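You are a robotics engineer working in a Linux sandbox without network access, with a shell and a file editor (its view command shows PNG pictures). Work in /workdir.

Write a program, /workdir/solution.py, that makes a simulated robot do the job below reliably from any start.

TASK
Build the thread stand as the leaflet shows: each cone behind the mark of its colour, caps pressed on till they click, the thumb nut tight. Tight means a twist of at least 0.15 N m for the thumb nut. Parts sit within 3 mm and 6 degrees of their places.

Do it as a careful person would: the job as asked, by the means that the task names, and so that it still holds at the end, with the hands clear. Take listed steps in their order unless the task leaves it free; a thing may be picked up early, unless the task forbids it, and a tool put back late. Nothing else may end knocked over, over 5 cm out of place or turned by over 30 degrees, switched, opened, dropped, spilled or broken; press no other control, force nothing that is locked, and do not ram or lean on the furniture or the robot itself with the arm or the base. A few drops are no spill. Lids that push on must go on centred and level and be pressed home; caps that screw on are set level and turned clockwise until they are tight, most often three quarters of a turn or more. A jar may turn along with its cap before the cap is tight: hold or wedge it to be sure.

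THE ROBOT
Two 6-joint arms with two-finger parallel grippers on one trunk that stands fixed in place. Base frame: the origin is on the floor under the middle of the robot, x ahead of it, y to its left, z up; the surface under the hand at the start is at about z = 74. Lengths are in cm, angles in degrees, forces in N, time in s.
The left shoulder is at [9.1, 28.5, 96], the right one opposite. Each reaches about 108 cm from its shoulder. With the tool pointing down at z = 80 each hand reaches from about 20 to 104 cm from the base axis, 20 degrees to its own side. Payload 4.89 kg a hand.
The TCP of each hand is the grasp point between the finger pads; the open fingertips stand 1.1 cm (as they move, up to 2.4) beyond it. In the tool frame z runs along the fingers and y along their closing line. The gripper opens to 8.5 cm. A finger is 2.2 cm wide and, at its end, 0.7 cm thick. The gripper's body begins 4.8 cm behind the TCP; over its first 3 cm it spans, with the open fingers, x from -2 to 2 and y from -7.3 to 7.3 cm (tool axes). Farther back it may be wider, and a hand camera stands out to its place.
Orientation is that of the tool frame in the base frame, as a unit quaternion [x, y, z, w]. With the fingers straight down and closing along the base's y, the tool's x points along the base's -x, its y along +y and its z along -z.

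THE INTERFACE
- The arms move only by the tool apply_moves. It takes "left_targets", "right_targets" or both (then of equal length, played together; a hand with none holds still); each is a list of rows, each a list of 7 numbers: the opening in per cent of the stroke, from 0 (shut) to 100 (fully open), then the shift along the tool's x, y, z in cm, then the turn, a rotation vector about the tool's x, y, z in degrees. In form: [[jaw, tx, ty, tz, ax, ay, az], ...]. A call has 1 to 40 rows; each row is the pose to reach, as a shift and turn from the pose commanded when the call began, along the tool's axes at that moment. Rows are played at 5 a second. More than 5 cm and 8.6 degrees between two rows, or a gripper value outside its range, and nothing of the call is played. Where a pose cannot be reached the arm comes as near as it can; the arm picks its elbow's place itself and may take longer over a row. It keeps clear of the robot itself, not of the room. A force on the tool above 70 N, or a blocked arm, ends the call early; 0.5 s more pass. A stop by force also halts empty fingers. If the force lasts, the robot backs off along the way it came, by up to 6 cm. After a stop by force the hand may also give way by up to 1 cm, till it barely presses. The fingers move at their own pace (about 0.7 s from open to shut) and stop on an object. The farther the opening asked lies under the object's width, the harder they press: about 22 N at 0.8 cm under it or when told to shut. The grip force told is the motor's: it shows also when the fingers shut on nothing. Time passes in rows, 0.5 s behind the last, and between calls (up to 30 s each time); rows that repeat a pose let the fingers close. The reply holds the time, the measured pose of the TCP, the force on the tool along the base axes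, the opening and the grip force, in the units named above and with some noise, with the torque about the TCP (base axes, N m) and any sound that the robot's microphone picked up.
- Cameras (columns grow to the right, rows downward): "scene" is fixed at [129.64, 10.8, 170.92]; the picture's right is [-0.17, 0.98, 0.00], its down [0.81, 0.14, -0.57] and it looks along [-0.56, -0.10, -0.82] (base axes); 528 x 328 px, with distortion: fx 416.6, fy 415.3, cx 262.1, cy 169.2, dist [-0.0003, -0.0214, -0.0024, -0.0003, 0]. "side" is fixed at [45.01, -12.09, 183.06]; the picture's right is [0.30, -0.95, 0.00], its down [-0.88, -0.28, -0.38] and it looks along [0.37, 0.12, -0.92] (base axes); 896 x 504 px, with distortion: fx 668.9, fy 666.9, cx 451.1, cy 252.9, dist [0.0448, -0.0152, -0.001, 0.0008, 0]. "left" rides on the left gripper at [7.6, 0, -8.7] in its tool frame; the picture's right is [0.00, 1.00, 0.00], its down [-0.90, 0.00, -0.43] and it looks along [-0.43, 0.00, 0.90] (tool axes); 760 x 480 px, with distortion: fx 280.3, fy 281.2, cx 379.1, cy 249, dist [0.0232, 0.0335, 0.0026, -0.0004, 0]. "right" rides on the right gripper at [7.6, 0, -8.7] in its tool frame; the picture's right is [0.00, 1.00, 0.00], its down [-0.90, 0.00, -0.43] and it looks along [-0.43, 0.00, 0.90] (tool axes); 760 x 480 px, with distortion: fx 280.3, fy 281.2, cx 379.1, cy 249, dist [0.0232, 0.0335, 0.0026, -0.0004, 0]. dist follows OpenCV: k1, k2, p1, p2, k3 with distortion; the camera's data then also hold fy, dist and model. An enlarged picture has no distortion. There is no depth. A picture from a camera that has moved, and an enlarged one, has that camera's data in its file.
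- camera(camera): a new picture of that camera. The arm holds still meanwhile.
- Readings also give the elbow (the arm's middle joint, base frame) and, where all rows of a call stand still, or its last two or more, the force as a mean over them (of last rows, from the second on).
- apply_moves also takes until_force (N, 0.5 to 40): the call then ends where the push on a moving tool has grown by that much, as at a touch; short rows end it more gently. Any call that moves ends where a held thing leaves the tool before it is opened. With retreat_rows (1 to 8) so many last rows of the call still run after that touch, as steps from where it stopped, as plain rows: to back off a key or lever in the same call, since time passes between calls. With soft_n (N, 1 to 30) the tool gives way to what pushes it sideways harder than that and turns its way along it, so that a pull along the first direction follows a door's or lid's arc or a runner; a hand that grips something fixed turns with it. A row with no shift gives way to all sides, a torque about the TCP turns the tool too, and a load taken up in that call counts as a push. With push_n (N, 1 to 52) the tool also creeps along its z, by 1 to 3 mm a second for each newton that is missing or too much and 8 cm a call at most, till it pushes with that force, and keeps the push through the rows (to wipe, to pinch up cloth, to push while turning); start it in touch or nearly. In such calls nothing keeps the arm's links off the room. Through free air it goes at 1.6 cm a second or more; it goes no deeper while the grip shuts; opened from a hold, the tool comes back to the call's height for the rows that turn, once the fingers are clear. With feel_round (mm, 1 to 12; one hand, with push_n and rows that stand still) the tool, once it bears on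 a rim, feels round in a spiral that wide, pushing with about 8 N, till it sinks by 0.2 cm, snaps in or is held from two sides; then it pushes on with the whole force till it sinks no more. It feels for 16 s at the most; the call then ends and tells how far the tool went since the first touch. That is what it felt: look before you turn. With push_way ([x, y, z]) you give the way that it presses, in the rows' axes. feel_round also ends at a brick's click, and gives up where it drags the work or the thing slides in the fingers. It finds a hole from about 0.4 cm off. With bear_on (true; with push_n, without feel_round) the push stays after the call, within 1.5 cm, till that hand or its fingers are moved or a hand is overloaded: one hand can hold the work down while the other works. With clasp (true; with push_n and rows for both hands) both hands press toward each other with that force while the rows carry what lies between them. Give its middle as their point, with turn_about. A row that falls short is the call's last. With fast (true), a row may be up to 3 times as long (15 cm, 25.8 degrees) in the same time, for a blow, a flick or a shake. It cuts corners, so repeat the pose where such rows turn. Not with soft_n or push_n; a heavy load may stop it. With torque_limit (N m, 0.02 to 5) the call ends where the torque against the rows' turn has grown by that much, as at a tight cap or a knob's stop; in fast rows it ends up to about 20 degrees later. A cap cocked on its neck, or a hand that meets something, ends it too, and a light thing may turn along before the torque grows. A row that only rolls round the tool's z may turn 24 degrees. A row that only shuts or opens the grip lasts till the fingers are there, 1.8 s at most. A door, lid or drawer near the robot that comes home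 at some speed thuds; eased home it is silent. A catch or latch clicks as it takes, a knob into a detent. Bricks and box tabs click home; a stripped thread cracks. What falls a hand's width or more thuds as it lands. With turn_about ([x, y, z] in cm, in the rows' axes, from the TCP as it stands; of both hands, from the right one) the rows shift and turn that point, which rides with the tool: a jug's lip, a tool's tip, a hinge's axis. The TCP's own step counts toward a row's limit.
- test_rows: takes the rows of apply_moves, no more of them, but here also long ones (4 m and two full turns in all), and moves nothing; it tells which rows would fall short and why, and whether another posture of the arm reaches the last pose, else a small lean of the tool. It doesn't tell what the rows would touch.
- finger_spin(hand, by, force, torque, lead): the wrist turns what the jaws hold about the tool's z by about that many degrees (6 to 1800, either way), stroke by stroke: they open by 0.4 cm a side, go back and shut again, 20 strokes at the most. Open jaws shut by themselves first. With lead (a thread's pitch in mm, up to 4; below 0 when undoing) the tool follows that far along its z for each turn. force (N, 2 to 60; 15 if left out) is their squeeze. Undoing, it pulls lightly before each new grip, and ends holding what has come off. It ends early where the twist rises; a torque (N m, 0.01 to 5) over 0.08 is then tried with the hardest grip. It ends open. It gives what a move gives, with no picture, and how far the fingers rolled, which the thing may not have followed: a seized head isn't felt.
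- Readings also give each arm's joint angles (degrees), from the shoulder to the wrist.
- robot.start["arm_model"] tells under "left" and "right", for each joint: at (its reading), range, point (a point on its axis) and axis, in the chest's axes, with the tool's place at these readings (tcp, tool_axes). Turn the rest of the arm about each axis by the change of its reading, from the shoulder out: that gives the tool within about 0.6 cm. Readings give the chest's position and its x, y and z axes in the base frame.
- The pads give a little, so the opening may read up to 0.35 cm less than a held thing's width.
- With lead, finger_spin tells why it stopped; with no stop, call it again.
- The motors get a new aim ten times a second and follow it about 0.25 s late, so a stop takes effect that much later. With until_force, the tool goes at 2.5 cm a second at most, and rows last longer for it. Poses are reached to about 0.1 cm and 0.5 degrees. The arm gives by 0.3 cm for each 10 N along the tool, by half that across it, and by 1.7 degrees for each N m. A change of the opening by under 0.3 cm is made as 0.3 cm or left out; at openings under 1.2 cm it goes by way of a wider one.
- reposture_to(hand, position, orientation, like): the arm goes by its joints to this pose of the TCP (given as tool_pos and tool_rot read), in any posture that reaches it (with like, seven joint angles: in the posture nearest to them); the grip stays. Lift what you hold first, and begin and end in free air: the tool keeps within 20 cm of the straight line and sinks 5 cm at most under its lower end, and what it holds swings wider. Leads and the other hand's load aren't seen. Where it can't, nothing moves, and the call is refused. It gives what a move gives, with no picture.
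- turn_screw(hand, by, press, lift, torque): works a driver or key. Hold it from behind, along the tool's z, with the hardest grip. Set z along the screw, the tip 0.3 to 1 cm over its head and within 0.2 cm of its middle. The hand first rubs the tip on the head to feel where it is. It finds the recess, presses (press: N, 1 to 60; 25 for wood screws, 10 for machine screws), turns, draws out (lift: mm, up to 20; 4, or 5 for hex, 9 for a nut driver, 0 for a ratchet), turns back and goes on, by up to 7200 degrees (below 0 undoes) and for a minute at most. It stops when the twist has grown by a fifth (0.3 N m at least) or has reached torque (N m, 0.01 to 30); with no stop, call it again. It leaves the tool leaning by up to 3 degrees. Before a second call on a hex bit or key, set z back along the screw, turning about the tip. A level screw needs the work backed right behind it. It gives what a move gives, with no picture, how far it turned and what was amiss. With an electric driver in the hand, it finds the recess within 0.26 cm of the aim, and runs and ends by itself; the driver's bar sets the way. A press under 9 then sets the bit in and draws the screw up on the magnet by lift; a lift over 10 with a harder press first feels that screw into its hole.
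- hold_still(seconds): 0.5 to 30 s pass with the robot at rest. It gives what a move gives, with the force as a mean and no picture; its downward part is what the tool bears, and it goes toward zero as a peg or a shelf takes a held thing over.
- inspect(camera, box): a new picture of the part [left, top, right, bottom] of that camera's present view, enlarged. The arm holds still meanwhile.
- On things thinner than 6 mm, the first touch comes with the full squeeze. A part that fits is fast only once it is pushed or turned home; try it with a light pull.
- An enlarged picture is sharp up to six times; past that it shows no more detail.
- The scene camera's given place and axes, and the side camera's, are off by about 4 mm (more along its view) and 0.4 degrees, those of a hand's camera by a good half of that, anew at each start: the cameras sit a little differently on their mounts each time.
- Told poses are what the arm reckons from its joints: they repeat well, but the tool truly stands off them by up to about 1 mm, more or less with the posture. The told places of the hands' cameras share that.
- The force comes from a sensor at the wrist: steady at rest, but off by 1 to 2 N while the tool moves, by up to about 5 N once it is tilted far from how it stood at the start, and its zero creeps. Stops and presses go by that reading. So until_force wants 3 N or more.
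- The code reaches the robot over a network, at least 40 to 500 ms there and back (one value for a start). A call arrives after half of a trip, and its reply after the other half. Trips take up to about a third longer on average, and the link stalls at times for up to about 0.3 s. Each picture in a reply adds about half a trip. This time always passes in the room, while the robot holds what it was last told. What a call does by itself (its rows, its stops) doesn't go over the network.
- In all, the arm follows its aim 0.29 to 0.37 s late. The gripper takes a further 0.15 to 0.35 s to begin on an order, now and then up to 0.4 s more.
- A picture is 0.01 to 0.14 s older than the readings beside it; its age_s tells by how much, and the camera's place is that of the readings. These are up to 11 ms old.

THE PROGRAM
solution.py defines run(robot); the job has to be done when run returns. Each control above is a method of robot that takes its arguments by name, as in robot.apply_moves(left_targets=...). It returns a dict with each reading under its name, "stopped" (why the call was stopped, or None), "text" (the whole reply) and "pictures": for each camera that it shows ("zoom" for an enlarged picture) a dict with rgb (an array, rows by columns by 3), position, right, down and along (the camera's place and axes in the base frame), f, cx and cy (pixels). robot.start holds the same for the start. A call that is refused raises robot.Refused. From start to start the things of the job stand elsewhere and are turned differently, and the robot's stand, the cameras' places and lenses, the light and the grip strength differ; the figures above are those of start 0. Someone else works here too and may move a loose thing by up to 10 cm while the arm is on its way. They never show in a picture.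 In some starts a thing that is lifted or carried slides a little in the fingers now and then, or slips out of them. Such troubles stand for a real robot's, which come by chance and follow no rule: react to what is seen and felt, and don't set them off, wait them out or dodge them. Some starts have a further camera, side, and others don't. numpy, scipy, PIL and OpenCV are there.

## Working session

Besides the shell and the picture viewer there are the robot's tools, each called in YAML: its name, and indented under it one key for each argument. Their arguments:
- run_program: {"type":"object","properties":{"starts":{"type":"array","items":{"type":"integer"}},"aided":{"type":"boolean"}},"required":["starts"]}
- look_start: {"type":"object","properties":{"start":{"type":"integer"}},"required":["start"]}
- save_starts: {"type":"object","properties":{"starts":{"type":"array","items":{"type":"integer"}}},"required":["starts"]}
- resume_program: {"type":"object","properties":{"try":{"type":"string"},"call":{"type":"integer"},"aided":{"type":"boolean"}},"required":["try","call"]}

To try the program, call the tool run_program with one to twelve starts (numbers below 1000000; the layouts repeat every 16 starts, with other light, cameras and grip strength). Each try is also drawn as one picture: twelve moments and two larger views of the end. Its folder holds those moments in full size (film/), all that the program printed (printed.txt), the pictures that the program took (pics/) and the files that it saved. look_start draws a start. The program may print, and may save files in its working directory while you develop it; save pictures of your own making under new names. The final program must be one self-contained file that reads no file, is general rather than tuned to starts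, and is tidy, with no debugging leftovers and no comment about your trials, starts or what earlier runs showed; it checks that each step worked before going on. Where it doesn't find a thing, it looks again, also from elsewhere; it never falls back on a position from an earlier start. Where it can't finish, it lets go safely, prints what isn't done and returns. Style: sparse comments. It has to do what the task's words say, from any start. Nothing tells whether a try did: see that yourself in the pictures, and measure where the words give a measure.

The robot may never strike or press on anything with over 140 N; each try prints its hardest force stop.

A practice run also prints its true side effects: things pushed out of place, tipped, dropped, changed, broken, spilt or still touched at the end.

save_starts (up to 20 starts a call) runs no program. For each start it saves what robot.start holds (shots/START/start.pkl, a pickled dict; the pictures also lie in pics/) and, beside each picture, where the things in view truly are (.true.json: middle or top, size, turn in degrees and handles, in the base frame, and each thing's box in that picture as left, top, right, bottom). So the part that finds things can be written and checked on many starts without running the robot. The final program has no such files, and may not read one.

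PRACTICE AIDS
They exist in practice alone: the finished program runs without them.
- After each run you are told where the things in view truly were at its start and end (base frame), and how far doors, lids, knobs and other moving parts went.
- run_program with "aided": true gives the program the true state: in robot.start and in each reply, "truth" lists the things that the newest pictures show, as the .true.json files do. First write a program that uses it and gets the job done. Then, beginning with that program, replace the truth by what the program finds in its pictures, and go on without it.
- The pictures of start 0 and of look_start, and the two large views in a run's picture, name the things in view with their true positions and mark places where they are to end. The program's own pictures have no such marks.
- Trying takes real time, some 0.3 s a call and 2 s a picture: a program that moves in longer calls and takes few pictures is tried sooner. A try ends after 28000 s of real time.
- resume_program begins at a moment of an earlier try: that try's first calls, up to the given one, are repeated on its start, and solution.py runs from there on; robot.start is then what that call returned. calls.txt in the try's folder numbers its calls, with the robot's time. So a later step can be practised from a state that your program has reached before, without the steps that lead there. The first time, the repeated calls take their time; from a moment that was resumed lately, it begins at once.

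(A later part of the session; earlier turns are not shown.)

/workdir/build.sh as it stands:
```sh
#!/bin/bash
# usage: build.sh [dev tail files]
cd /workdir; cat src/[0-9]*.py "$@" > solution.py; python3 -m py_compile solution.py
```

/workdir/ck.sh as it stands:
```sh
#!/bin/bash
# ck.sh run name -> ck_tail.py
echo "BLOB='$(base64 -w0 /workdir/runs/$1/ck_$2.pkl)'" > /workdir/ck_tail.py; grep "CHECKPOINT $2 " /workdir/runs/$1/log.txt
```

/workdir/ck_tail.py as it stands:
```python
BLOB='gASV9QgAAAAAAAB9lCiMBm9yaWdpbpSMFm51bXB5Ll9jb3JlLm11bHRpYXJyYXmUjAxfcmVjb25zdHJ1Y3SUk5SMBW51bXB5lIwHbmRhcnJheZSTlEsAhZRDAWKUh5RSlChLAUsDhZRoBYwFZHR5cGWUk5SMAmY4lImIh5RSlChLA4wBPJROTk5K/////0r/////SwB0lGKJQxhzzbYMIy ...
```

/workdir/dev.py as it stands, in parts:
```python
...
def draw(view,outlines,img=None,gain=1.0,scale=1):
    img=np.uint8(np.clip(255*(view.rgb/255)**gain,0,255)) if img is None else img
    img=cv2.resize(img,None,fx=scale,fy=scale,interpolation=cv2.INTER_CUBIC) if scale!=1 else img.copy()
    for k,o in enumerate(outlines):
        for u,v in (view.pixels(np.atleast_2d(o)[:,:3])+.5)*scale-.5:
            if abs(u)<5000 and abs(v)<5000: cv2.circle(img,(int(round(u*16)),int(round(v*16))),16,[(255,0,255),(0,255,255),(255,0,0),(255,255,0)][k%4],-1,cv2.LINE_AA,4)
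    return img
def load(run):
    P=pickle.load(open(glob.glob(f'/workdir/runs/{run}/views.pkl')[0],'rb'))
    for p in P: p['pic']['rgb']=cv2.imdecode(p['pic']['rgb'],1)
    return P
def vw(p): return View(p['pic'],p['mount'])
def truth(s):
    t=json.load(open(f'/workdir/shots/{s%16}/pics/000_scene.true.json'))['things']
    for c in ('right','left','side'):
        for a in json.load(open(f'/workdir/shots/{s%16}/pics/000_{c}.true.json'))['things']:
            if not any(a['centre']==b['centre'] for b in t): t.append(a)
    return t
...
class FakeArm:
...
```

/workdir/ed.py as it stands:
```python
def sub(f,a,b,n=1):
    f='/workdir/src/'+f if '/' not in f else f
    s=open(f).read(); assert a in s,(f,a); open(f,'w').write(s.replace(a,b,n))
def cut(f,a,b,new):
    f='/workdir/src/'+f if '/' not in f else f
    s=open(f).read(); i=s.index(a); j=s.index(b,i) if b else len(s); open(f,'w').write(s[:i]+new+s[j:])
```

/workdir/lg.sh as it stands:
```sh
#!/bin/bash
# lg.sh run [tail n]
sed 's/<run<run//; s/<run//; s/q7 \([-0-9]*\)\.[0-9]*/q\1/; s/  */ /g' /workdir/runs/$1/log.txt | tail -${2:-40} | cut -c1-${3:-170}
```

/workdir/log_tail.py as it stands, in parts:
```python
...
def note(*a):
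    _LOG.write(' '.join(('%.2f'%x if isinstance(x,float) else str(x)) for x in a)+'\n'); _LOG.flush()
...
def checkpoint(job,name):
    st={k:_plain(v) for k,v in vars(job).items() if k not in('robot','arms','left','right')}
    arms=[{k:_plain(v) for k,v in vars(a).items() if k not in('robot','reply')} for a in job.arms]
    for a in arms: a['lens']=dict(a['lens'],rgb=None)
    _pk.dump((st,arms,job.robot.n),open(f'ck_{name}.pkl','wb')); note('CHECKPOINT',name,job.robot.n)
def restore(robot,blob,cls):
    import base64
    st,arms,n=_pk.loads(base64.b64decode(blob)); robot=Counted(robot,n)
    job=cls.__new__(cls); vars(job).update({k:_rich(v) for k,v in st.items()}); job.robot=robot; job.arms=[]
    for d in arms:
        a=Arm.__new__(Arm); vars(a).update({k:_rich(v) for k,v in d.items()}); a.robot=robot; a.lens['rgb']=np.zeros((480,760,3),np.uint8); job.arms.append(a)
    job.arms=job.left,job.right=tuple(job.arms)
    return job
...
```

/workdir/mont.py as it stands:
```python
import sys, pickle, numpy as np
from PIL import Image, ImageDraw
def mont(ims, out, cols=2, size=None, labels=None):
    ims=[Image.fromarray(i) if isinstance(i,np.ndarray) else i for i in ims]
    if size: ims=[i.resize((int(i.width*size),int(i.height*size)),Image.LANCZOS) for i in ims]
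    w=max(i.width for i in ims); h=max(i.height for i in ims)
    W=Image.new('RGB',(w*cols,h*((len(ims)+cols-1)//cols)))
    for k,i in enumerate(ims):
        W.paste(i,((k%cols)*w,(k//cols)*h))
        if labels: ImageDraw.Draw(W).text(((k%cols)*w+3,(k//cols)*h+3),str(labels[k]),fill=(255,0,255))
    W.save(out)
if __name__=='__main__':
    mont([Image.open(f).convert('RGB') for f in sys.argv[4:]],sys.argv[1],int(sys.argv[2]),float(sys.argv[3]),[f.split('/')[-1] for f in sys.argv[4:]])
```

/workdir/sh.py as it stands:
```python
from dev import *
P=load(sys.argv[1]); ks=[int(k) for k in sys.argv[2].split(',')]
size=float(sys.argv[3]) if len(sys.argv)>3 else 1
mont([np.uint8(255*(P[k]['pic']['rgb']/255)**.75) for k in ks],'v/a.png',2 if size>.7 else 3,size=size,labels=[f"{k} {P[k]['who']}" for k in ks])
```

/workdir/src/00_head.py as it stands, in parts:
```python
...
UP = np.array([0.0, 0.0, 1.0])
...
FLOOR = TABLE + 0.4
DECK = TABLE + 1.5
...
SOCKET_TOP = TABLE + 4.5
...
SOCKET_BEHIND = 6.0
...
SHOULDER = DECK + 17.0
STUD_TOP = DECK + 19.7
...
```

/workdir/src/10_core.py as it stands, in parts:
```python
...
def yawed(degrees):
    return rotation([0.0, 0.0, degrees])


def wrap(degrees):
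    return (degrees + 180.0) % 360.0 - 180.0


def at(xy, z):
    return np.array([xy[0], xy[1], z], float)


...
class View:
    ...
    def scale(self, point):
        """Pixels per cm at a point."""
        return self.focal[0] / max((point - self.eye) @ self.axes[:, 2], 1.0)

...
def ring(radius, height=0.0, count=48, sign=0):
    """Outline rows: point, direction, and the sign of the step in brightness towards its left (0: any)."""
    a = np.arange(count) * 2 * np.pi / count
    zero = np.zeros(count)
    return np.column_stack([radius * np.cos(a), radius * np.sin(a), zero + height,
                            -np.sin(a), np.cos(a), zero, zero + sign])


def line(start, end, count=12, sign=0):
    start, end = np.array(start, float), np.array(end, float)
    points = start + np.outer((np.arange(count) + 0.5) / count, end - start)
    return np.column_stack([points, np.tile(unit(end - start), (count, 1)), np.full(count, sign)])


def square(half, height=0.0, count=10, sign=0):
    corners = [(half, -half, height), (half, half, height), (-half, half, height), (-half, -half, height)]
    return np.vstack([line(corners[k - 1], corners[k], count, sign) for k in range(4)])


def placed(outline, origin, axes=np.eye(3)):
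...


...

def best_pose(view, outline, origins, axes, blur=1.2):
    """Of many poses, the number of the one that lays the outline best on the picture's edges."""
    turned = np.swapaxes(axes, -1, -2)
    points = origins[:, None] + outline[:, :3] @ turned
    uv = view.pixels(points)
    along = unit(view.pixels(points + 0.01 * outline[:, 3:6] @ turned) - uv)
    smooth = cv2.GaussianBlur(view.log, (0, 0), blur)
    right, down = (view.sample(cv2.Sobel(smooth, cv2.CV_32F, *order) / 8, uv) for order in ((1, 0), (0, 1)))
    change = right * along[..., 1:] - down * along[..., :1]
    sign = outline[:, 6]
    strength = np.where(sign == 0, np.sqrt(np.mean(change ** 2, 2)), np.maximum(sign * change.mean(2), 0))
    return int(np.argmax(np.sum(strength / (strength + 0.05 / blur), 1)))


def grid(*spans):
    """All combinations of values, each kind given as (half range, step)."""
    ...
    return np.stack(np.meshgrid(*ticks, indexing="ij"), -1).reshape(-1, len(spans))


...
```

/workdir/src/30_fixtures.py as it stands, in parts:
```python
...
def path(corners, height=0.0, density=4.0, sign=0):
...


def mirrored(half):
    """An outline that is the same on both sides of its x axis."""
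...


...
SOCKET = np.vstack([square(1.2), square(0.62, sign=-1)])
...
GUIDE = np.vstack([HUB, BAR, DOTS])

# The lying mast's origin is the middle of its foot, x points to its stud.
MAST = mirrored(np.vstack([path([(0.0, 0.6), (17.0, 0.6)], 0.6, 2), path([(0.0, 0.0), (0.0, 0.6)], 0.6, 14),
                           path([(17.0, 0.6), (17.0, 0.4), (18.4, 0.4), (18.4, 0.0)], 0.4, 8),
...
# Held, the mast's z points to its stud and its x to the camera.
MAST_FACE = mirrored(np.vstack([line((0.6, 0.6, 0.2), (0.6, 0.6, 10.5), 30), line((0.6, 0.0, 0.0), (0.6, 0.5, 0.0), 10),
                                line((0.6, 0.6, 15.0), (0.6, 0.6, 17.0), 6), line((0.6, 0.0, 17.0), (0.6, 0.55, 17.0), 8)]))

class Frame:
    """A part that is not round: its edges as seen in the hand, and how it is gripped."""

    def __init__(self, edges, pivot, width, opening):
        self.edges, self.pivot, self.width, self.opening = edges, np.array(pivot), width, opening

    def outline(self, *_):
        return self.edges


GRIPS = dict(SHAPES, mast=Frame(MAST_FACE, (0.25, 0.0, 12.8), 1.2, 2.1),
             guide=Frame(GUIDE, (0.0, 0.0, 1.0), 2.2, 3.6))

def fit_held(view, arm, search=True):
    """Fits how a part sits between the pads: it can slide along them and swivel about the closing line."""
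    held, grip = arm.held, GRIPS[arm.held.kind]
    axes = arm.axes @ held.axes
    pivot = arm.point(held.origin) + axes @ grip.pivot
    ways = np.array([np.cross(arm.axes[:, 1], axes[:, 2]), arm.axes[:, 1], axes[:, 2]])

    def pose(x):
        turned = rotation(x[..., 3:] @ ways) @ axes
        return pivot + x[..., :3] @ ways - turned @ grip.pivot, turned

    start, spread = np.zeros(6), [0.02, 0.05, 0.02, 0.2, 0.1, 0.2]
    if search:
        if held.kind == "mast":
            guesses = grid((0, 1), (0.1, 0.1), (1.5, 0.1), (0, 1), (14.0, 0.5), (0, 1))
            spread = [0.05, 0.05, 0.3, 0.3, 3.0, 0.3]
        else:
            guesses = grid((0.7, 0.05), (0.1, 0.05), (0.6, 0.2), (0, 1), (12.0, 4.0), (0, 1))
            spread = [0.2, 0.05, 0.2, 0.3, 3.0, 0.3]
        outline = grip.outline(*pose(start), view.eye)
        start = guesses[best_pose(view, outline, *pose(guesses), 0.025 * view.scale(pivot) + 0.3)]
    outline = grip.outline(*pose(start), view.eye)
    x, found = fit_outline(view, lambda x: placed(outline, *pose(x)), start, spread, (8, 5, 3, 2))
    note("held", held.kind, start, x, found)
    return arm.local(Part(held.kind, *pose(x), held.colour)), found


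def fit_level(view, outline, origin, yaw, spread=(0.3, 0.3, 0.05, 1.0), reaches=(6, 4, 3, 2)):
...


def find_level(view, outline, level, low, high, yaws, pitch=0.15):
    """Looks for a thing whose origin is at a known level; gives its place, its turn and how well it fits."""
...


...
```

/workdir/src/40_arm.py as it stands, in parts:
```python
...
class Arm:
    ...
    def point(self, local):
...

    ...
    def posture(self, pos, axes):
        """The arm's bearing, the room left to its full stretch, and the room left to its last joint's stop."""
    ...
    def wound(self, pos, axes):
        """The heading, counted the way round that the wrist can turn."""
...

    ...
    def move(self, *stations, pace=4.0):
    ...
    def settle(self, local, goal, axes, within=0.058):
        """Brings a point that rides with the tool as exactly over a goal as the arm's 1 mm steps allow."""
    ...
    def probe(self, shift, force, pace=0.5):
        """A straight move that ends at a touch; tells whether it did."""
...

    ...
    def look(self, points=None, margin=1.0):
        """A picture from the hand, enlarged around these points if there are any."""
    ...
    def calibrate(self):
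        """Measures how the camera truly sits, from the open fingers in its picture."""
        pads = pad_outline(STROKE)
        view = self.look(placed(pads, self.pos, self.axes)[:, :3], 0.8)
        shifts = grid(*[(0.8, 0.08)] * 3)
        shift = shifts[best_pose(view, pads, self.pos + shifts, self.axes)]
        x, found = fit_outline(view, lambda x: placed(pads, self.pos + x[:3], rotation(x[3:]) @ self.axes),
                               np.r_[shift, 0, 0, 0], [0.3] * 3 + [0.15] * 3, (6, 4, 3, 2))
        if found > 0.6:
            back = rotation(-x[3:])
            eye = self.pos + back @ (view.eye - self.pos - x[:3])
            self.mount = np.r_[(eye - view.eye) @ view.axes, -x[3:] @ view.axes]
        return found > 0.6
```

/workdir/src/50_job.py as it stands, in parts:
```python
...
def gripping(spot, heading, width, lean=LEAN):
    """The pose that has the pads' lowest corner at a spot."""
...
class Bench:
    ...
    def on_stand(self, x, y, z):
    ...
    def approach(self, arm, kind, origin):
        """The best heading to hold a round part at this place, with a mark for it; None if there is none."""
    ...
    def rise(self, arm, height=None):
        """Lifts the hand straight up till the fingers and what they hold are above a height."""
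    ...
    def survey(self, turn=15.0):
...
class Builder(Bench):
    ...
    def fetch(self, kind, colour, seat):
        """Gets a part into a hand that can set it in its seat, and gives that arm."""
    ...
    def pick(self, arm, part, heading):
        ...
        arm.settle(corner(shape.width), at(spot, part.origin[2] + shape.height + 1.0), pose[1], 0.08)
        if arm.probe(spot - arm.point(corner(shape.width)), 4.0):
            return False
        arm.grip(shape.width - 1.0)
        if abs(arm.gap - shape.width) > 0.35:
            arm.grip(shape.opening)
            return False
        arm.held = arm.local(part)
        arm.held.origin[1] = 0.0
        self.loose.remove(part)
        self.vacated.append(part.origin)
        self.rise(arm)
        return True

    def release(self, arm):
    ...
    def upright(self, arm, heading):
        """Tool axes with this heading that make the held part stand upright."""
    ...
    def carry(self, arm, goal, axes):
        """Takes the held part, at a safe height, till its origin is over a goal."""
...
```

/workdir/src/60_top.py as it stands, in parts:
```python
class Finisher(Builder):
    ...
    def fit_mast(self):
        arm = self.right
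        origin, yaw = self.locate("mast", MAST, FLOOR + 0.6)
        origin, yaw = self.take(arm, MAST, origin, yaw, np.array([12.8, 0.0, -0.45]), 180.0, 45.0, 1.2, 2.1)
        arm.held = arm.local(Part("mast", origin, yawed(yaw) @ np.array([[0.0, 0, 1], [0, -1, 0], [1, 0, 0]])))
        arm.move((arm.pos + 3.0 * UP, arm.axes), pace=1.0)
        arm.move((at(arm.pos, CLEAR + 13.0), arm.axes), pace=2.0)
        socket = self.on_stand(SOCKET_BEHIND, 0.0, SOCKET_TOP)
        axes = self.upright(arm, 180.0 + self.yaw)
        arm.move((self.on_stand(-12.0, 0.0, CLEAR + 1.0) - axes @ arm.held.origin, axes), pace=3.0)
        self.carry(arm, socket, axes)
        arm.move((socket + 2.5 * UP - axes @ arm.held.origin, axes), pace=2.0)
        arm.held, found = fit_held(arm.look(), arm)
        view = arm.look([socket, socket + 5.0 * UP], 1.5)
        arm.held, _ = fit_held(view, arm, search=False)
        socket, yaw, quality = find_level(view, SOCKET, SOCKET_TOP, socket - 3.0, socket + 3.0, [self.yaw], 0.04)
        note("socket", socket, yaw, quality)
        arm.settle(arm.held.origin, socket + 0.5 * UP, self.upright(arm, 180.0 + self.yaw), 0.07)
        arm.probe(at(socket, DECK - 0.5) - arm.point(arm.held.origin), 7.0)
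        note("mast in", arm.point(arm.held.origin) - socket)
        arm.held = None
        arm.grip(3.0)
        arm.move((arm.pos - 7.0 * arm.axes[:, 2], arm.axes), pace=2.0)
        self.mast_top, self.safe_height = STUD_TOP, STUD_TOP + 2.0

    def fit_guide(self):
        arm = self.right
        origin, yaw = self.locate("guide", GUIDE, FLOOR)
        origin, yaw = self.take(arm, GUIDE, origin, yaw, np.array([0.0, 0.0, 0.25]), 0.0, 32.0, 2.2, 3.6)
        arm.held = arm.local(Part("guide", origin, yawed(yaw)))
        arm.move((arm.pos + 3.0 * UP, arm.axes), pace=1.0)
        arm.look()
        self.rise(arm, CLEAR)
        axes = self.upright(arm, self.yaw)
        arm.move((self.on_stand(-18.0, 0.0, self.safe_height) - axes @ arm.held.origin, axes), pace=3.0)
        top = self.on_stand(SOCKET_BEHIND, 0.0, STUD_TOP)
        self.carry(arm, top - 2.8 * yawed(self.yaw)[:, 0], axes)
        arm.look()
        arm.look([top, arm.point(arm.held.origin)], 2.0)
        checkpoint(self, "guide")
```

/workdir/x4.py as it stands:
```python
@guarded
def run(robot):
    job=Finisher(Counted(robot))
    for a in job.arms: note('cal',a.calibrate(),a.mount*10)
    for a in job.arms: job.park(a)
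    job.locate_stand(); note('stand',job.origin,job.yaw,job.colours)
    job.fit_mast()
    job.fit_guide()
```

```bash
cd /workdir && cat > e1.py <<'EOF'
from ed import *
sub('10_core.py','''def best_pose(view, outline, origins, axes, blur=1.2):
    """Of many poses, the number of the one that lays the outline best on the picture's edges."""''','''def edge_scores(view, outline, origins, axes, blur=1.2):
    """For each of many poses, how well it lays the outline on the picture's edges."""''')
sub('10_core.py','return int(np.argmax(np.sum(strength / (strength + 0.05 / blur), 1)))','return np.sum(strength / (strength + 0.05 / blur), 1)')
sub('40_arm.py','shifts[best_pose(view, pads, self.pos + shifts, self.axes)]','shifts[edge_scores(view, pads, self.pos + shifts, self.axes).argmax()]')
sub('30_fixtures.py','''        start = guesses[best_pose(view, outline, *pose(guesses), 0.025 * view.scale(pivot) + 0.3)]
''','''        blur = 0.025 * view.scale(pivot) + 0.3
        scores = edge_scores(view, outline, *pose(guesses), blur)
        if held.kind == "mast":
            scores -= edge_scores(view, MAST_BLANK, *pose(guesses), blur)
        start = guesses[scores.argmax()]
''')
cut('30_fixtures.py','MAST_FACE =','class Frame','''MAST_FACE = mirrored(np.vstack([line((0.6, 0.6, 1.3), (0.6, 0.6, 10.5), 24), line((0.6, 0.6, 0.1), (0.6, 0.6, 1.3), 12),
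                                line((0.6, 0.0, 0.0), (0.6, 0.5, 0.0), 10), line((0.6, 0.6, 15.0), (0.6, 0.6, 17.0), 8),
                                line((0.6, 0.0, 17.0), (0.6, 0.55, 17.0), 8)]))
MAST_BLANK = np.vstack([line((0.6, -0.35, z), (0.6, 0.35, z), 8) for z in np.arange(0.4, 3.5, 0.1)])


''')
EOF
python3 e1.py; cat > t21.py <<'EOF'
from dev import *
for run,ks in (('010_start0',[5]),('009_start0',[0,2,3]),('008_start0',[5,6,7,8,9])):
    P=load(run)
    for k in ks:
        p=P[k]
        if p['held'] is None or p['pic']['f']>300: continue
        print(run,k,end=' '); t=time.time()
        fit_held(vw(p),FakeArm(p)); print(time.time()-t)
EOF
python3 t21.py
```

```text
010_start0 5 held mast [ 0.   0.  -0.1  0.  -0.5  0. ] [-0.    -0.014 -0.056  0.    -0.358  0.003] 0.8629032258064516
0.7402548789978027
009_start0 0 held mast [ 0.  -0.1 -0.1  0.  -0.5  0. ] [ 0.    -0.09  -0.079  0.122 -0.363  0.   ] 0.8951612903225806
0.5455491542816162
009_start0 2 held mast [ 0.  -0.1  0.   0.   0.   0. ] [-0.    -0.078  0.103 -0.147  0.209 -0.001] 0.7580645161290323
0.5368993282318115
009_start0 3 held mast [  0.    0.1   1.    0.  -10.5   0. ] [-0.004  0.114  1.008  0.007 -7.614 -0.002] 0.717741935483871
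0.5265913009643555
008_start0 5 held mast [0. 0. 0. 0. 0. 0.] [-0.     0.002  0.035  0.033  0.326 -0.001] 0.9354838709677419
0.6042599678039551
008_start0 7 held mast [ 0.  -0.1 -0.1  0.  -0.5  0. ] [ 0.001 -0.108 -0.083  0.035 -0.396  0.003] 0.8870967741935484
0.574343204498291
```

```bash
cd /workdir && cat > e2.py <<'EOF'
from ed import *
cut('60_top.py','        arm.move((socket + 2.5 * UP - axes','        arm.held = None','''        for hover in (2.5, 4.5, 1.5, 3.5):
            arm.move((socket + hover * UP - axes @ arm.held.origin, axes), pace=2.0)
            arm.held, found = fit_held(arm.look(), arm)
            view = arm.look([socket, socket + (hover + 2.5) * UP], 1.5)
            arm.held, _ = fit_held(view, arm, search=False)
            socket, yaw, quality = find_level(view, SOCKET, SOCKET_TOP, socket - 3.0, socket + 3.0, [self.yaw], 0.04)
            note("socket", socket, yaw, quality)
            axes = self.upright(arm, 180.0 + self.yaw)
            arm.settle(arm.held.origin, socket + 0.5 * UP, axes, 0.07)
            arm.probe(at(socket, DECK - 0.5) - arm.point(arm.held.origin), 7.0)
            note("mast in", arm.point(arm.held.origin) - socket)
            if arm.point(arm.held.origin)[2] < DECK + 0.3:
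                break
            self.rise(arm, SOCKET_TOP + 1.0)
''')
sub('60_top.py','''STUD_TOP, STUD_TOP + 2.0
''','''STUD_TOP, STUD_TOP + 2.0
        checkpoint(self, "mast")
''')
EOF
python3 e2.py; ./build.sh log_tail.py x4.py
```

```text
(no output)
```

run_program:
  starts: [0]

```text
start 0: the program ran to its end; ended at 113 s after 49 calls; force stops 0; side effects: cone guide is still touched; picture: runs/011_start0/film.png
truly, at the start (base frame, cm): thread stand base middle [90.4, -6.1, 79.1], turned -91.0 degrees; cone cup middle [71.2, 19.0, 75.1], turned -82.0 degrees; cone holder middle [70.2, 26.8, 75.9], turned -82.0 degrees; yellow overlocker cone middle [89.3, -32.5, 77.9], turned -93.0 degrees; cone cup middle [79.7, 28.0, 75.1], turned -82.0 degrees; cone holder middle [80.7, 20.2, 75.9], turned -82.0 degrees; red overlocker cone middle [90.2, 21.5, 77.9], turned -82.0 degrees; cone cup middle [70.1, -31.4, 75.1], turned -93.0 degrees; cone holder middle [79.7, -32.0, 75.9], turned -93.0 degrees; green overlocker cone middle [88.3, -48.3, 77.9], turned -93.0 degrees; cone cup middle [79.2, -39.8, 75.1], turned -93.0 degrees; cone holder middle [69.6, -39.3, 75.9], turned -93.0 degrees; blue overlocker cone middle [88.2, 37.1, 77.9], turned -82.0 degrees; square mast middle [66.0, -7.1, 75.0], turned 44.0 degrees; thread guide middle [71.7, -6.8, 75.1], turned 95.0 degrees; cone cap middle [78.6, 35.9, 75.4], turned -82.0 degrees
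truly, at the end (base frame, cm): thread stand base middle [90.4, -6.1, 79.1], turned -91.0 degrees; cone cup middle [71.2, 19.0, 75.1], turned -82.0 degrees; cone holder middle [70.2, 26.8, 75.9], turned -82.0 degrees; yellow overlocker cone middle [89.3, -32.5, 77.9], turned -93.0 degrees; cone cup middle [79.7, 28.0, 75.1], turned -82.0 degrees; cone holder middle [80.7, 20.2, 75.9], turned -82.0 degrees; red overlocker cone middle [90.2, 21.5, 77.9], turned -82.0 degrees; cone cup middle [70.1, -31.4, 75.1], turned -93.0 degrees; cone holder middle [79.7, -32.0, 75.9], turned -93.0 degrees; green overlocker cone middle [88.3, -48.3, 77.9], turned -93.0 degrees; cone cup middle [79.2, -39.8, 75.1], turned -93.0 degrees; cone holder middle [69.6, -39.3, 75.9], turned -93.0 degrees; blue overlocker cone middle [88.2, 37.1, 77.9], turned -82.0 degrees; square mast middle [94.7, -6.2, 85.3], turned -1.0 degrees; thread guide middle [88.6, -6.2, 97.8], turned -91.0 degrees; cone cap middle [78.6, 35.9, 75.4], turned -82.0 degrees
```

```bash
cd /workdir && ./lg.sh 011_start0 36 200 | head -22; python3 sh.py 011_start0 8,9,10,11 0.9
```

```text
held mast [ 0. 0. -0.1 0. -0.5 0. ] [ 0. -0.02 -0.08 -0.1 -0.34 0.01] 0.88
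 PIC 6 right fit_mast
held mast [0. 0. 0. 0. 0. 0.] [ 0.01 0.02 0.01 0.01 -0.04 -0. ] 0.92
socket [94.73 -6.19 78.5 ] -0.66 0.77772975
 . 58.20 r move<settle<fit_mast [92.64 -6.18 92.84] [179.4 -44.6] g 1.20 F [-1. -0.5 0.9] T 0.06 q13
 . 61.30 r probe<fit_mast [92.63 -6.17 89.24] [179.4 -44.9] g 1.20 F [-0.7 0. 1.5] T 0.01 q13 TOUCH
mast in [ 0.05 -0.03 -3.06]
 . 63.10 r grip<fit_mast [92.63 -6.17 89.24] [179.5 -44.9] g 3.04 F [-0.7 0.1 1.2] T 0.01 q13
 . 65.00 r move<fit_mast [87.7 -6.13 94.17] [179.5 -44.9] g 3.04 F [-0.2 -0.1 1.1] T 0.01 q13
CHECKPOINT mast 27
 . 66.70 r move<rise<call [87.75 -6.12 99.65] [179.5 -44.9] g 3.04 F [-0.2 -0.6 0.8] T 0.07 q13
 . 72.10 r move<overlook<locate [68.35 -6.7 97.26] [-14.2 7.6] g 8.51 F [ 0.6 -0.2 0. ] T 0.02 q-145
 . 73.80 r move<overlook<locate [65.71 -6.74 96.91] [ 8.3 15.1] g 8.51 F [ 0.5 -0.5 -0.1] T 0.03 q-168
 PIC 7 right overlook
locate guide [68.42 -7.15 74.41] 185.32 0.8033029
 . 77.80 r move<rise<call [65.71 -6.77 98.49] [ 8.3 15. ] g 8.51 F [-0.4 -0.2 -0.8] T -0.01 q-168
 . 83.30 r move<take<fit_guide [65.75 -6.74 98.52] [-159.1 30.7] g 3.65 F [-1.1 0.4 -1. ] T 0.04 q-1
 . 85.40 r move<take<fit_guide [68.72 -7.03 89.47] [-174.3 32.2] g 3.65 F [ 0.2 0.7 -1.7] T 0.02 q9
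 . 89.80 r probe<take<fit_guide [68.78 -7.17 81.3 ] [-174.3 32.2] g 3.65 F [ 0.2 0.7 -0.8] T 0.03 q8
 PIC 8 right take
take [68.43 -7.05 74.43] 185.27 0.42
 . 91.70 r move<settle<take [68.75 -6.95 79.33] [-174.3 32.2] g 3.65 F [ 0.1 0.3 -0.5] T 0.01 q9
```

View /workdir/v/a.png

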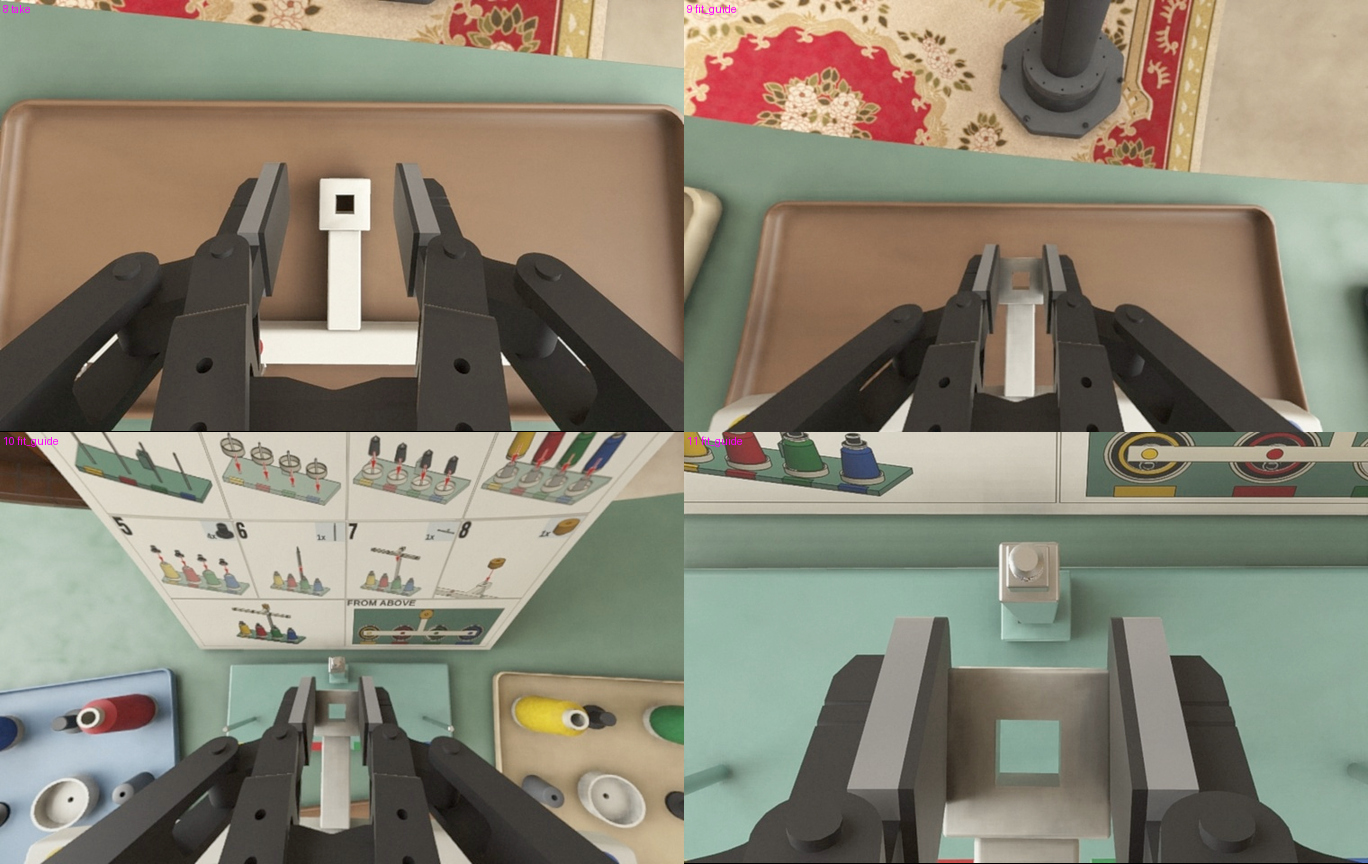

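```bash
cd /workdir && cat > t22.py <<'EOF'
from dev import *
P=load('011_start0')
p=P[11]; v=vw(p); a=FakeArm(p)
TEN=np.vstack([ring(0.22,0,24),ring(0.3,-0.08,24),square(0.4,-1.3),square(0.6,-2.7)])
top=np.array([94.73,-6.19,STUD_TOP])
g=grid((1,0.03),(1,0.03),(0,1))
T=placed(TEN,np.zeros(3),yawed(-.66))
s=edge_scores(v,T,top+g,np.eye(3),1.2); t=top+g[s.argmax()]; print(t)
o,yaw,f=fit_level(v,TEN,t,-.66,(.05,.05,.05,.5),(4,3,2)); print(o,yaw,f)
H=np.vstack([square(1.1,1.4),square(.42,1.4),square(.42,0),path([(-1.1,.7),(-5.3,.7),(-5.3,3)],1.2),path([(-1.1,-.7),(-5.3,-.7),(-5.3,-3)],1.2)])
h=placed(H,a.point(a.held.origin),a.axes@a.held.axes)
im=draw(v,[placed(TEN,o,yawed(yaw)),h],gain=.75,scale=3)
v2=vw(P[10]); im2=draw(v2,[placed(TEN,o,yawed(yaw)),h],gain=.75,scale=3)
cv2.imwrite('v/a.png',np.hstack([im[300:1440,840:1440],im2[300:1440,740:1540]])[:,:,::-1])
EOF
python3 t22.py
```

```text
[94.7  -6.28 95.2 ]
[94.699 -6.268 95.199] -0.6431777225510593 0.5546875Traceback (most recent call last):
  File "/workdir/t22.py", line 14, in <module>
    cv2.imwrite('v/a.png',np.hstack([im[300:1440,840:1440],im2[300:1440,740:1540]])[:,:,::-1])
                          ~~~~~~~~~^^^^^^^^^^^^^^^^^^^^^^^^^^^^^^^^^^^^^^^^^^^^^^^^
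    return _nx.concatenate(arrs, 1, dtype=dtype, casting=casting)
           ~~~~~~~~~~~~~~~^^^^^^^^^^^^^^^^^^^^^^^^^^^^^^^^^^^^^^^
ValueError: all the input array dimensions except for the concatenation axis must match exactly, but along dimension 0, the array at index 0 has size 1137 and the array at index 1 has size 1140
```

View /workdir/v/a.png

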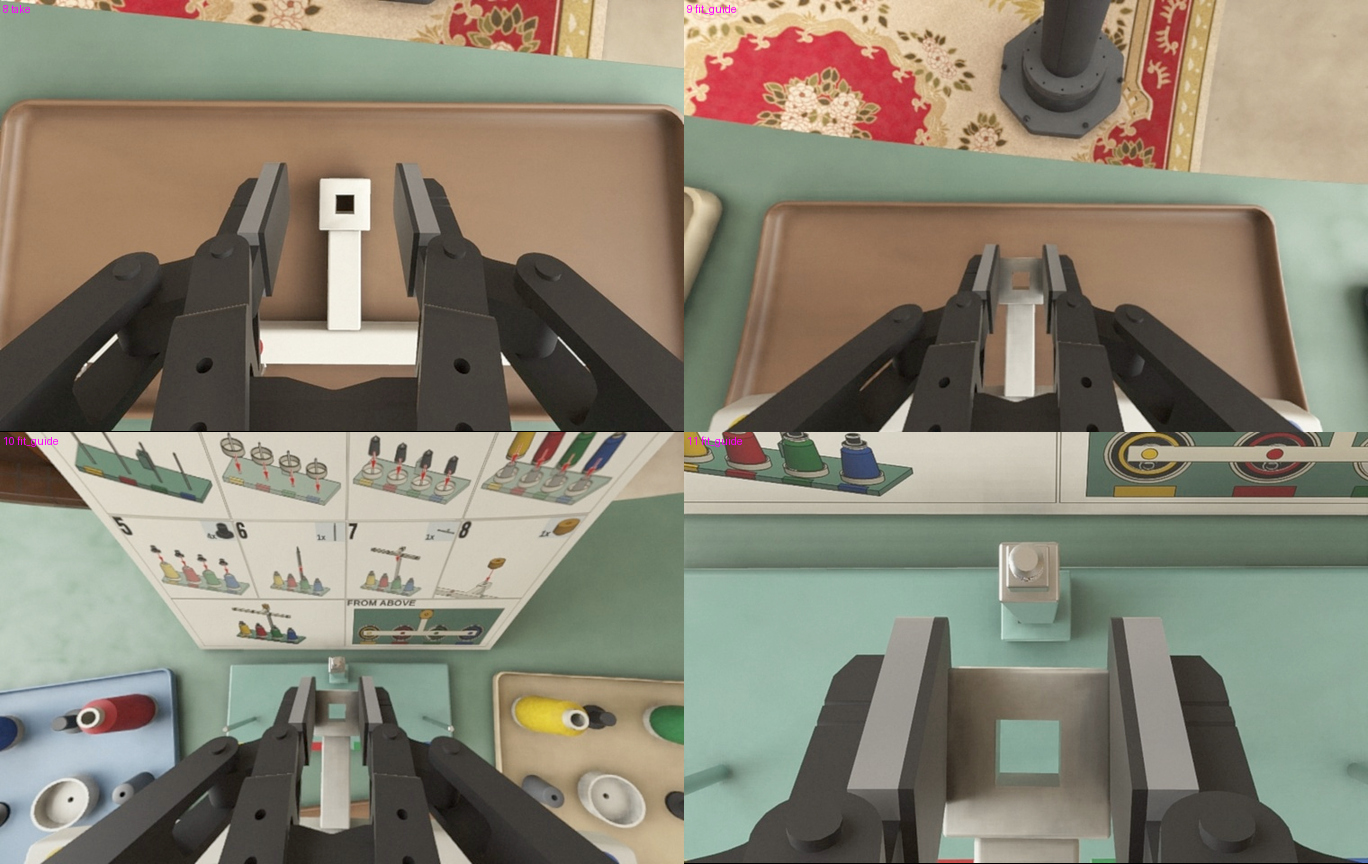

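```bash
cd /workdir && sed -i 's/im\[300:1440,840:1440\],im2\[300:1440,740:1540\]/im[300:1430,840:1440],im2[300:1430,740:1540]/' t22.py && python3 t22.py
```

```text
[94.7  -6.28 95.2 ]
[94.699 -6.268 95.199] -0.6431777225510593 0.5546875
```

View /workdir/v/a.png

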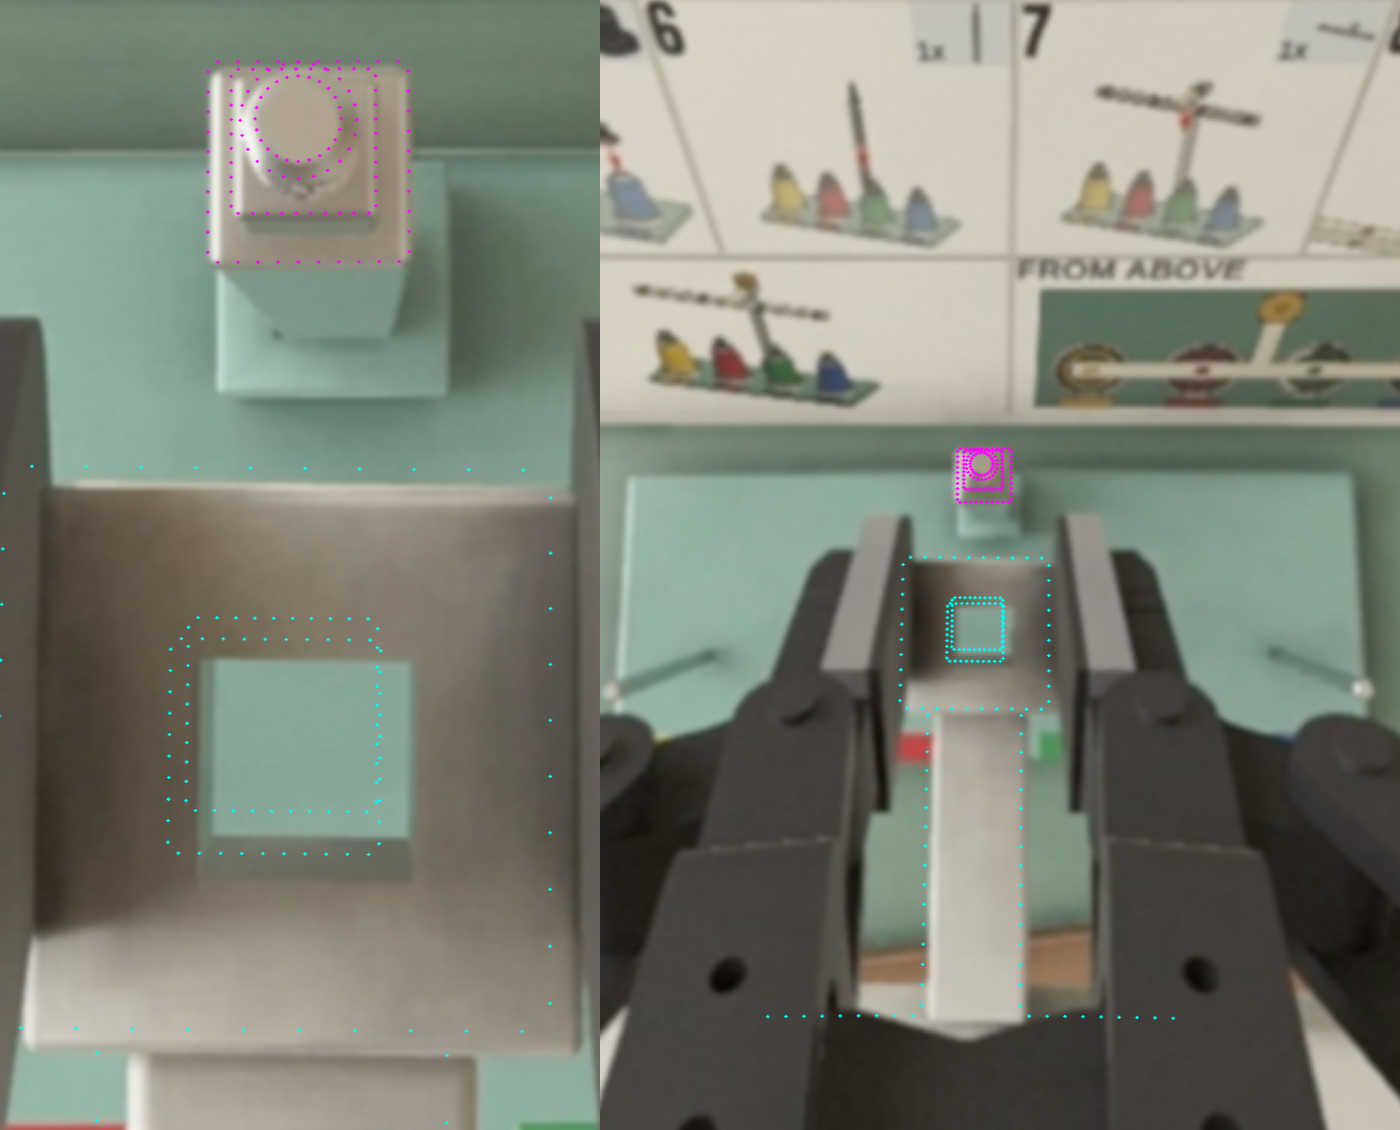

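```bash
cd /workdir && cat > t23.py <<'EOF'
from dev import *
class R: pass
for s in range(16):
    r=R(); r.start=pickle.load(open(f'shots/{s}/start.pkl','rb'))
    T=truth(s); b=[t for t in T if 'base' in t['name']][0]; g=[t for t in T if 'guide' in t['name']][0]
    yaw=b['turn']+90 if 'turn' in b else None
    if s==0: print(b,g)
    c=np.array(b['centre']); top=at(c+yawed(yaw)@[4.4,0,0],STUD_TOP)
    gy=g['turn']+90; hub=at(np.array(g['centre'])+yawed(gy)@[3.3,0,0],FLOOR)
    line_=f'{s:2d} top {top[0]:.1f} {top[1]:5.1f} yaw {yaw:4.0f} hub {hub[0]:.1f} {hub[1]:5.1f} {gy:4.0f}'
    for side in ('right','left'):
        a=Arm(r,side); line_+=' |'+side[0]
        for lean in (26,32,40,48):
            pose=gripping(top+2.0*UP,yaw,2.2,lean); be,st,ro=a.posture(*pose)
            pk=gripping(hub+12*UP,gy,2.2,lean); st2=a.posture(*pk)[1]
            line_+=f' [{st:4.1f} {ro*np.sign(180-a.outward*(a.wound(*pose)-be)) if abs(wrap(yaw-be))<90 else 0:3.0f} {st2:3.0f}]'
    print(line_)
EOF
python3 t23.py
```

```text
{'name': 'thread stand base', 'centre': [90.4, -6.1, 79.1], 'size': [31.0, 11.8, 10.2], 'yaw': -91.0, 'tilt': 0, 'foot_top_z': [74.0, 84.1], 'box': [157, 222, 291, 289]} {'name': 'thread guide', 'centre': [71.7, -6.8, 75.1], 'size': [26.0, 8.7, 1.4], 'yaw': 95.0, 'tilt': 0, 'foot_top_z': [74.4, 75.8], 'box': [189, 175, 286, 207]}Traceback (most recent call last):
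  File "/workdir/t23.py", line 9, in <module>
    gy=g['turn']+90; hub=at(np.array(g['centre'])+yawed(gy)@[3.3,0,0],FLOOR)
       ~^^^^^^^^
KeyError: 'turn'
```

```bash
cd /workdir && sed -i "s/b\['turn'\]+90 if 'turn' in b else None/b['yaw']+90/; s/g\['turn'\]/g['yaw']/; /if s==0: print/d" t23.py && python3 t23.py
```

```text
 0 top 94.8  -6.2 yaw   -1 hub 68.4  -7.1  185 |r [ 2.8  10   8] [ 5.1  10   5] [ 7.8   9   2] [10.0   8  -1] |l [-2.7  15   2] [-0.5  15  -0] [ 2.1  13  -3] [ 4.1  12  -6]
 1 top 92.2  -5.5 yaw   -1 hub 70.2  -6.0  180 |r [ 4.8  11   6] [ 7.1  11   4] [ 9.8  10   0] [12.0   8  -3] |l [-0.2  15   1] [ 2.0  15  -2] [ 4.6  14  -5] [ 6.7  12  -8]
 2 top 92.2 -16.1 yaw    1 hub 69.2 -15.5  182 |r [ 8.9   2  11] [11.3   2   8] [14.2   2   4] [16.6   1   1] |l [-6.3  23  -4] [-4.3  22  -6] [-1.9  21  -9] [-0.1  19 -12]
 3 top 97.2 -11.9 yaw   -3 hub 73.4 -13.6  179 |r [ 2.7   8   6] [ 5.0   8   4] [ 7.8   7   0] [10.0   6  -3] |l [-7.5  15  -6] [-5.3  15  -9] [-2.8  14 -12] [-0.8  12 -15]
 4 top 93.5  -1.0 yaw   -4 hub 69.4  -0.7  184 |r [ 1.5  17   4] [ 3.6  16   2] [ 6.2  15  -2] [ 8.3  13  -5] |l [ 1.2   9   4] [ 3.5   9   2] [ 6.2   8  -1] [ 8.4   7  -4]
 5 top 93.7  -1.0 yaw    5 hub 70.0   0.2  179 |r [ 2.0   7   4] [ 4.4   7   1] [ 7.1   6  -2] [ 9.4   5  -5] |l [ 0.3  19   4] [ 2.4  18   1] [ 4.9  17  -2] [ 6.9  15  -5]
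 6 top 92.0  -6.5 yaw   -1 hub 68.2  -4.6  175 |r [ 5.4  10   8] [ 7.7  10   6] [10.4   9   2] [12.7   8  -1] |l [-0.5  16   3] [ 1.7  15  -0] [ 4.2  14  -3] [ 6.3  13  -6]
 7 top 94.4 -11.5 yaw    0 hub 68.2 -11.7  185 |r [ 5.3   6  10] [ 7.6   6   7] [10.5   5   4] [12.8   4   1] |l [-5.3  19  -0] [-3.2  18  -2] [-0.7  17  -5] [ 1.3  15  -8]
 8 top 93.4  -6.0 yaw    0 hub 68.5  -5.1  180 |r [ 4.1   9   7] [ 6.4   9   5] [ 9.1   8   2] [11.3   7  -2] |l [-1.5  16   3] [ 0.6  16   0] [ 3.2  15  -3] [ 5.2  13  -6]
 9 top 93.4  -6.0 yaw    0 hub 68.4  -7.9  185 |r [ 4.1   9   8] [ 6.4   9   6] [ 9.1   8   2] [11.3   7  -1] |l [-1.5  16   2] [ 0.7  16  -0] [ 3.2  15  -3] [ 5.2  13  -6]
10 top 92.9  -1.1 yaw    3 hub 68.9  -4.0  178 |r [ 2.6   9   7] [ 4.9   9   4] [ 7.6   8   1] [ 9.8   7  -2] |l [ 1.1  17   3] [ 3.3  16   0] [ 5.8  15  -3] [ 7.9  13  -6]
11 top 93.2  -6.6 yaw    0 hub 69.0  -3.7  182 |r [ 4.5   9   6] [ 6.8   9   4] [ 9.5   8   0] [11.8   7  -3] |l [-1.6  17   3] [ 0.5  16   1] [ 3.0  15  -2] [ 5.1  13  -5]
12 top 97.2  -5.5 yaw    1 hub 74.2  -8.0  183 |r [ 0.6   8   3] [ 2.9   8   1] [ 5.6   7  -3] [ 7.8   6  -6] |l [-4.6  16  -3] [-2.4  16  -6] [ 0.1  15  -9] [ 2.2  13 -12]
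13 top 91.9   4.0 yaw    0 hub 69.3   1.6  179 |r [ 0.8  16   4] [ 3.0  15   1] [ 5.5  14  -2] [ 7.6  12  -5] |l [ 4.6  11   5] [ 6.8  11   3] [ 9.5  10  -1] [11.7   8  -4]
14 top 93.4  -6.0 yaw    0 hub 69.0  -5.5  185 |r [ 4.1   9   7] [ 6.4   9   4] [ 9.1   8   1] [11.3   7  -3] |l [-1.5  16   3] [ 0.6  16   0] [ 3.2  15  -3] [ 5.2  13  -6]
15 top 92.2  -1.2 yaw   -1 hub 68.1   1.1  183 |r [ 2.9  14   5] [ 5.1  13   2] [ 7.8  12  -1] [ 9.9  11  -4] |l [ 2.0  13   6] [ 4.2  12   4] [ 6.9  11   1] [ 9.0  10  -2]
```

```bash
cd /workdir && cat > e3.py <<'EOF'
from ed import *
sub('30_fixtures.py','''
# The lying mast's''','''GUIDE_NECK = np.vstack([square(1.08, 1.4), square(0.42, 1.4, 8), square(0.42, 0.0, 8),
                        mirrored(path([(-1.3, 0.7), (-5.0, 0.7)], 1.25, 6))])

# The top of the standing mast, bare and with the guide on it; the origin is the top of the stud.
STUD = np.vstack([ring(0.22, 0.0, 24), ring(0.3, -0.08, 24)])
TENON = np.vstack([STUD, square(0.4, -1.3), square(0.58, -2.7)])
CROWN = np.vstack([STUD, square(0.42, -1.3), square(1.08, -1.3, 16)])

# The lying mast's''')
sub('30_fixtures.py','Frame(GUIDE, (0.0','Frame(GUIDE_NECK, (0.0')
open('src/30_fixtures.py','a').write('''def find_stud(view, outline, guess, yaw):
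    shifts = grid((1.2, 0.03), (1.2, 0.03), (0, 1))
    scores = edge_scores(view, placed(outline, np.zeros(3), yawed(yaw)), guess + shifts, np.eye(3))
    top, _, found = fit_level(view, outline, guess + shifts[scores.argmax()], yaw, (0.05, 0.05, 0.02, 0.5), (4, 3, 2))
    return top, found


''')
cut('60_top.py','        self.carry(arm, top - 2.8','        checkpoint(self, "guide")','''        for _ in range(3):
            self.carry(arm, top - 2.8 * yawed(self.yaw)[:, 0], axes)
            hub = arm.point(arm.held.origin)
            view = arm.look([top, hub - 3.5 * yawed(self.yaw)[:, 0] + 1.4 * UP], 1.0)
            arm.held, found = fit_held(view, arm)
            top, found = find_stud(view, TENON, top, self.yaw)
            note("stud", top, found)
            axes = self.upright(arm, self.yaw)
            arm.settle(arm.held.origin, top + 0.6 * UP, axes)
            arm.probe(at(top, SHOULDER - 0.4) - arm.point(arm.held.origin), 7.0)
            note("guide on", arm.point(arm.held.origin) - at(top, SHOULDER))
            if arm.point(arm.held.origin)[2] < SHOULDER + 0.3:
                break
        self.release(arm)
        arm.look([top], 4.0)
''')
sub('60_top.py','''        arm.move((arm.pos + 3.0 * UP, arm.axes), pace=1.0)
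        arm.look()
''','''        arm.held.origin[1] = 0.0
        self.vacated.append(origin - 3.0 * yawed(yaw)[:, 0])
        arm.move((arm.pos + 3.0 * UP, arm.axes), pace=1.0)
''')
EOF
python3 e3.py; ./ck.sh 011_start0 mast; cat > x6.py <<'EOF'
@guarded
def run(robot):
    job=restore(robot,BLOB,Finisher)
    job.fit_guide()
    job.survey(); note(len(job.loose),[(p.kind,p.colour,p.origin) for p in job.loose if p.kind=='nut'])
    seat=job.on_stand(SOCKET_BEHIND,0,SHOULDER+1.4)
    arm=job.fetch('nut',None,seat)
    heading=job.approach(arm,'nut',seat)[1]
    top=at(seat,STUD_TOP)
    job.carry(arm, top-2.8*yawed(heading)[:,0], job.upright(arm,heading))
    arm.look([top,arm.point(arm.held.origin)],2.0)
    checkpoint(job,'nut')
EOF
./build.sh log_tail.py ck_tail.py x6.py
```

```text
CHECKPOINT mast 27
```

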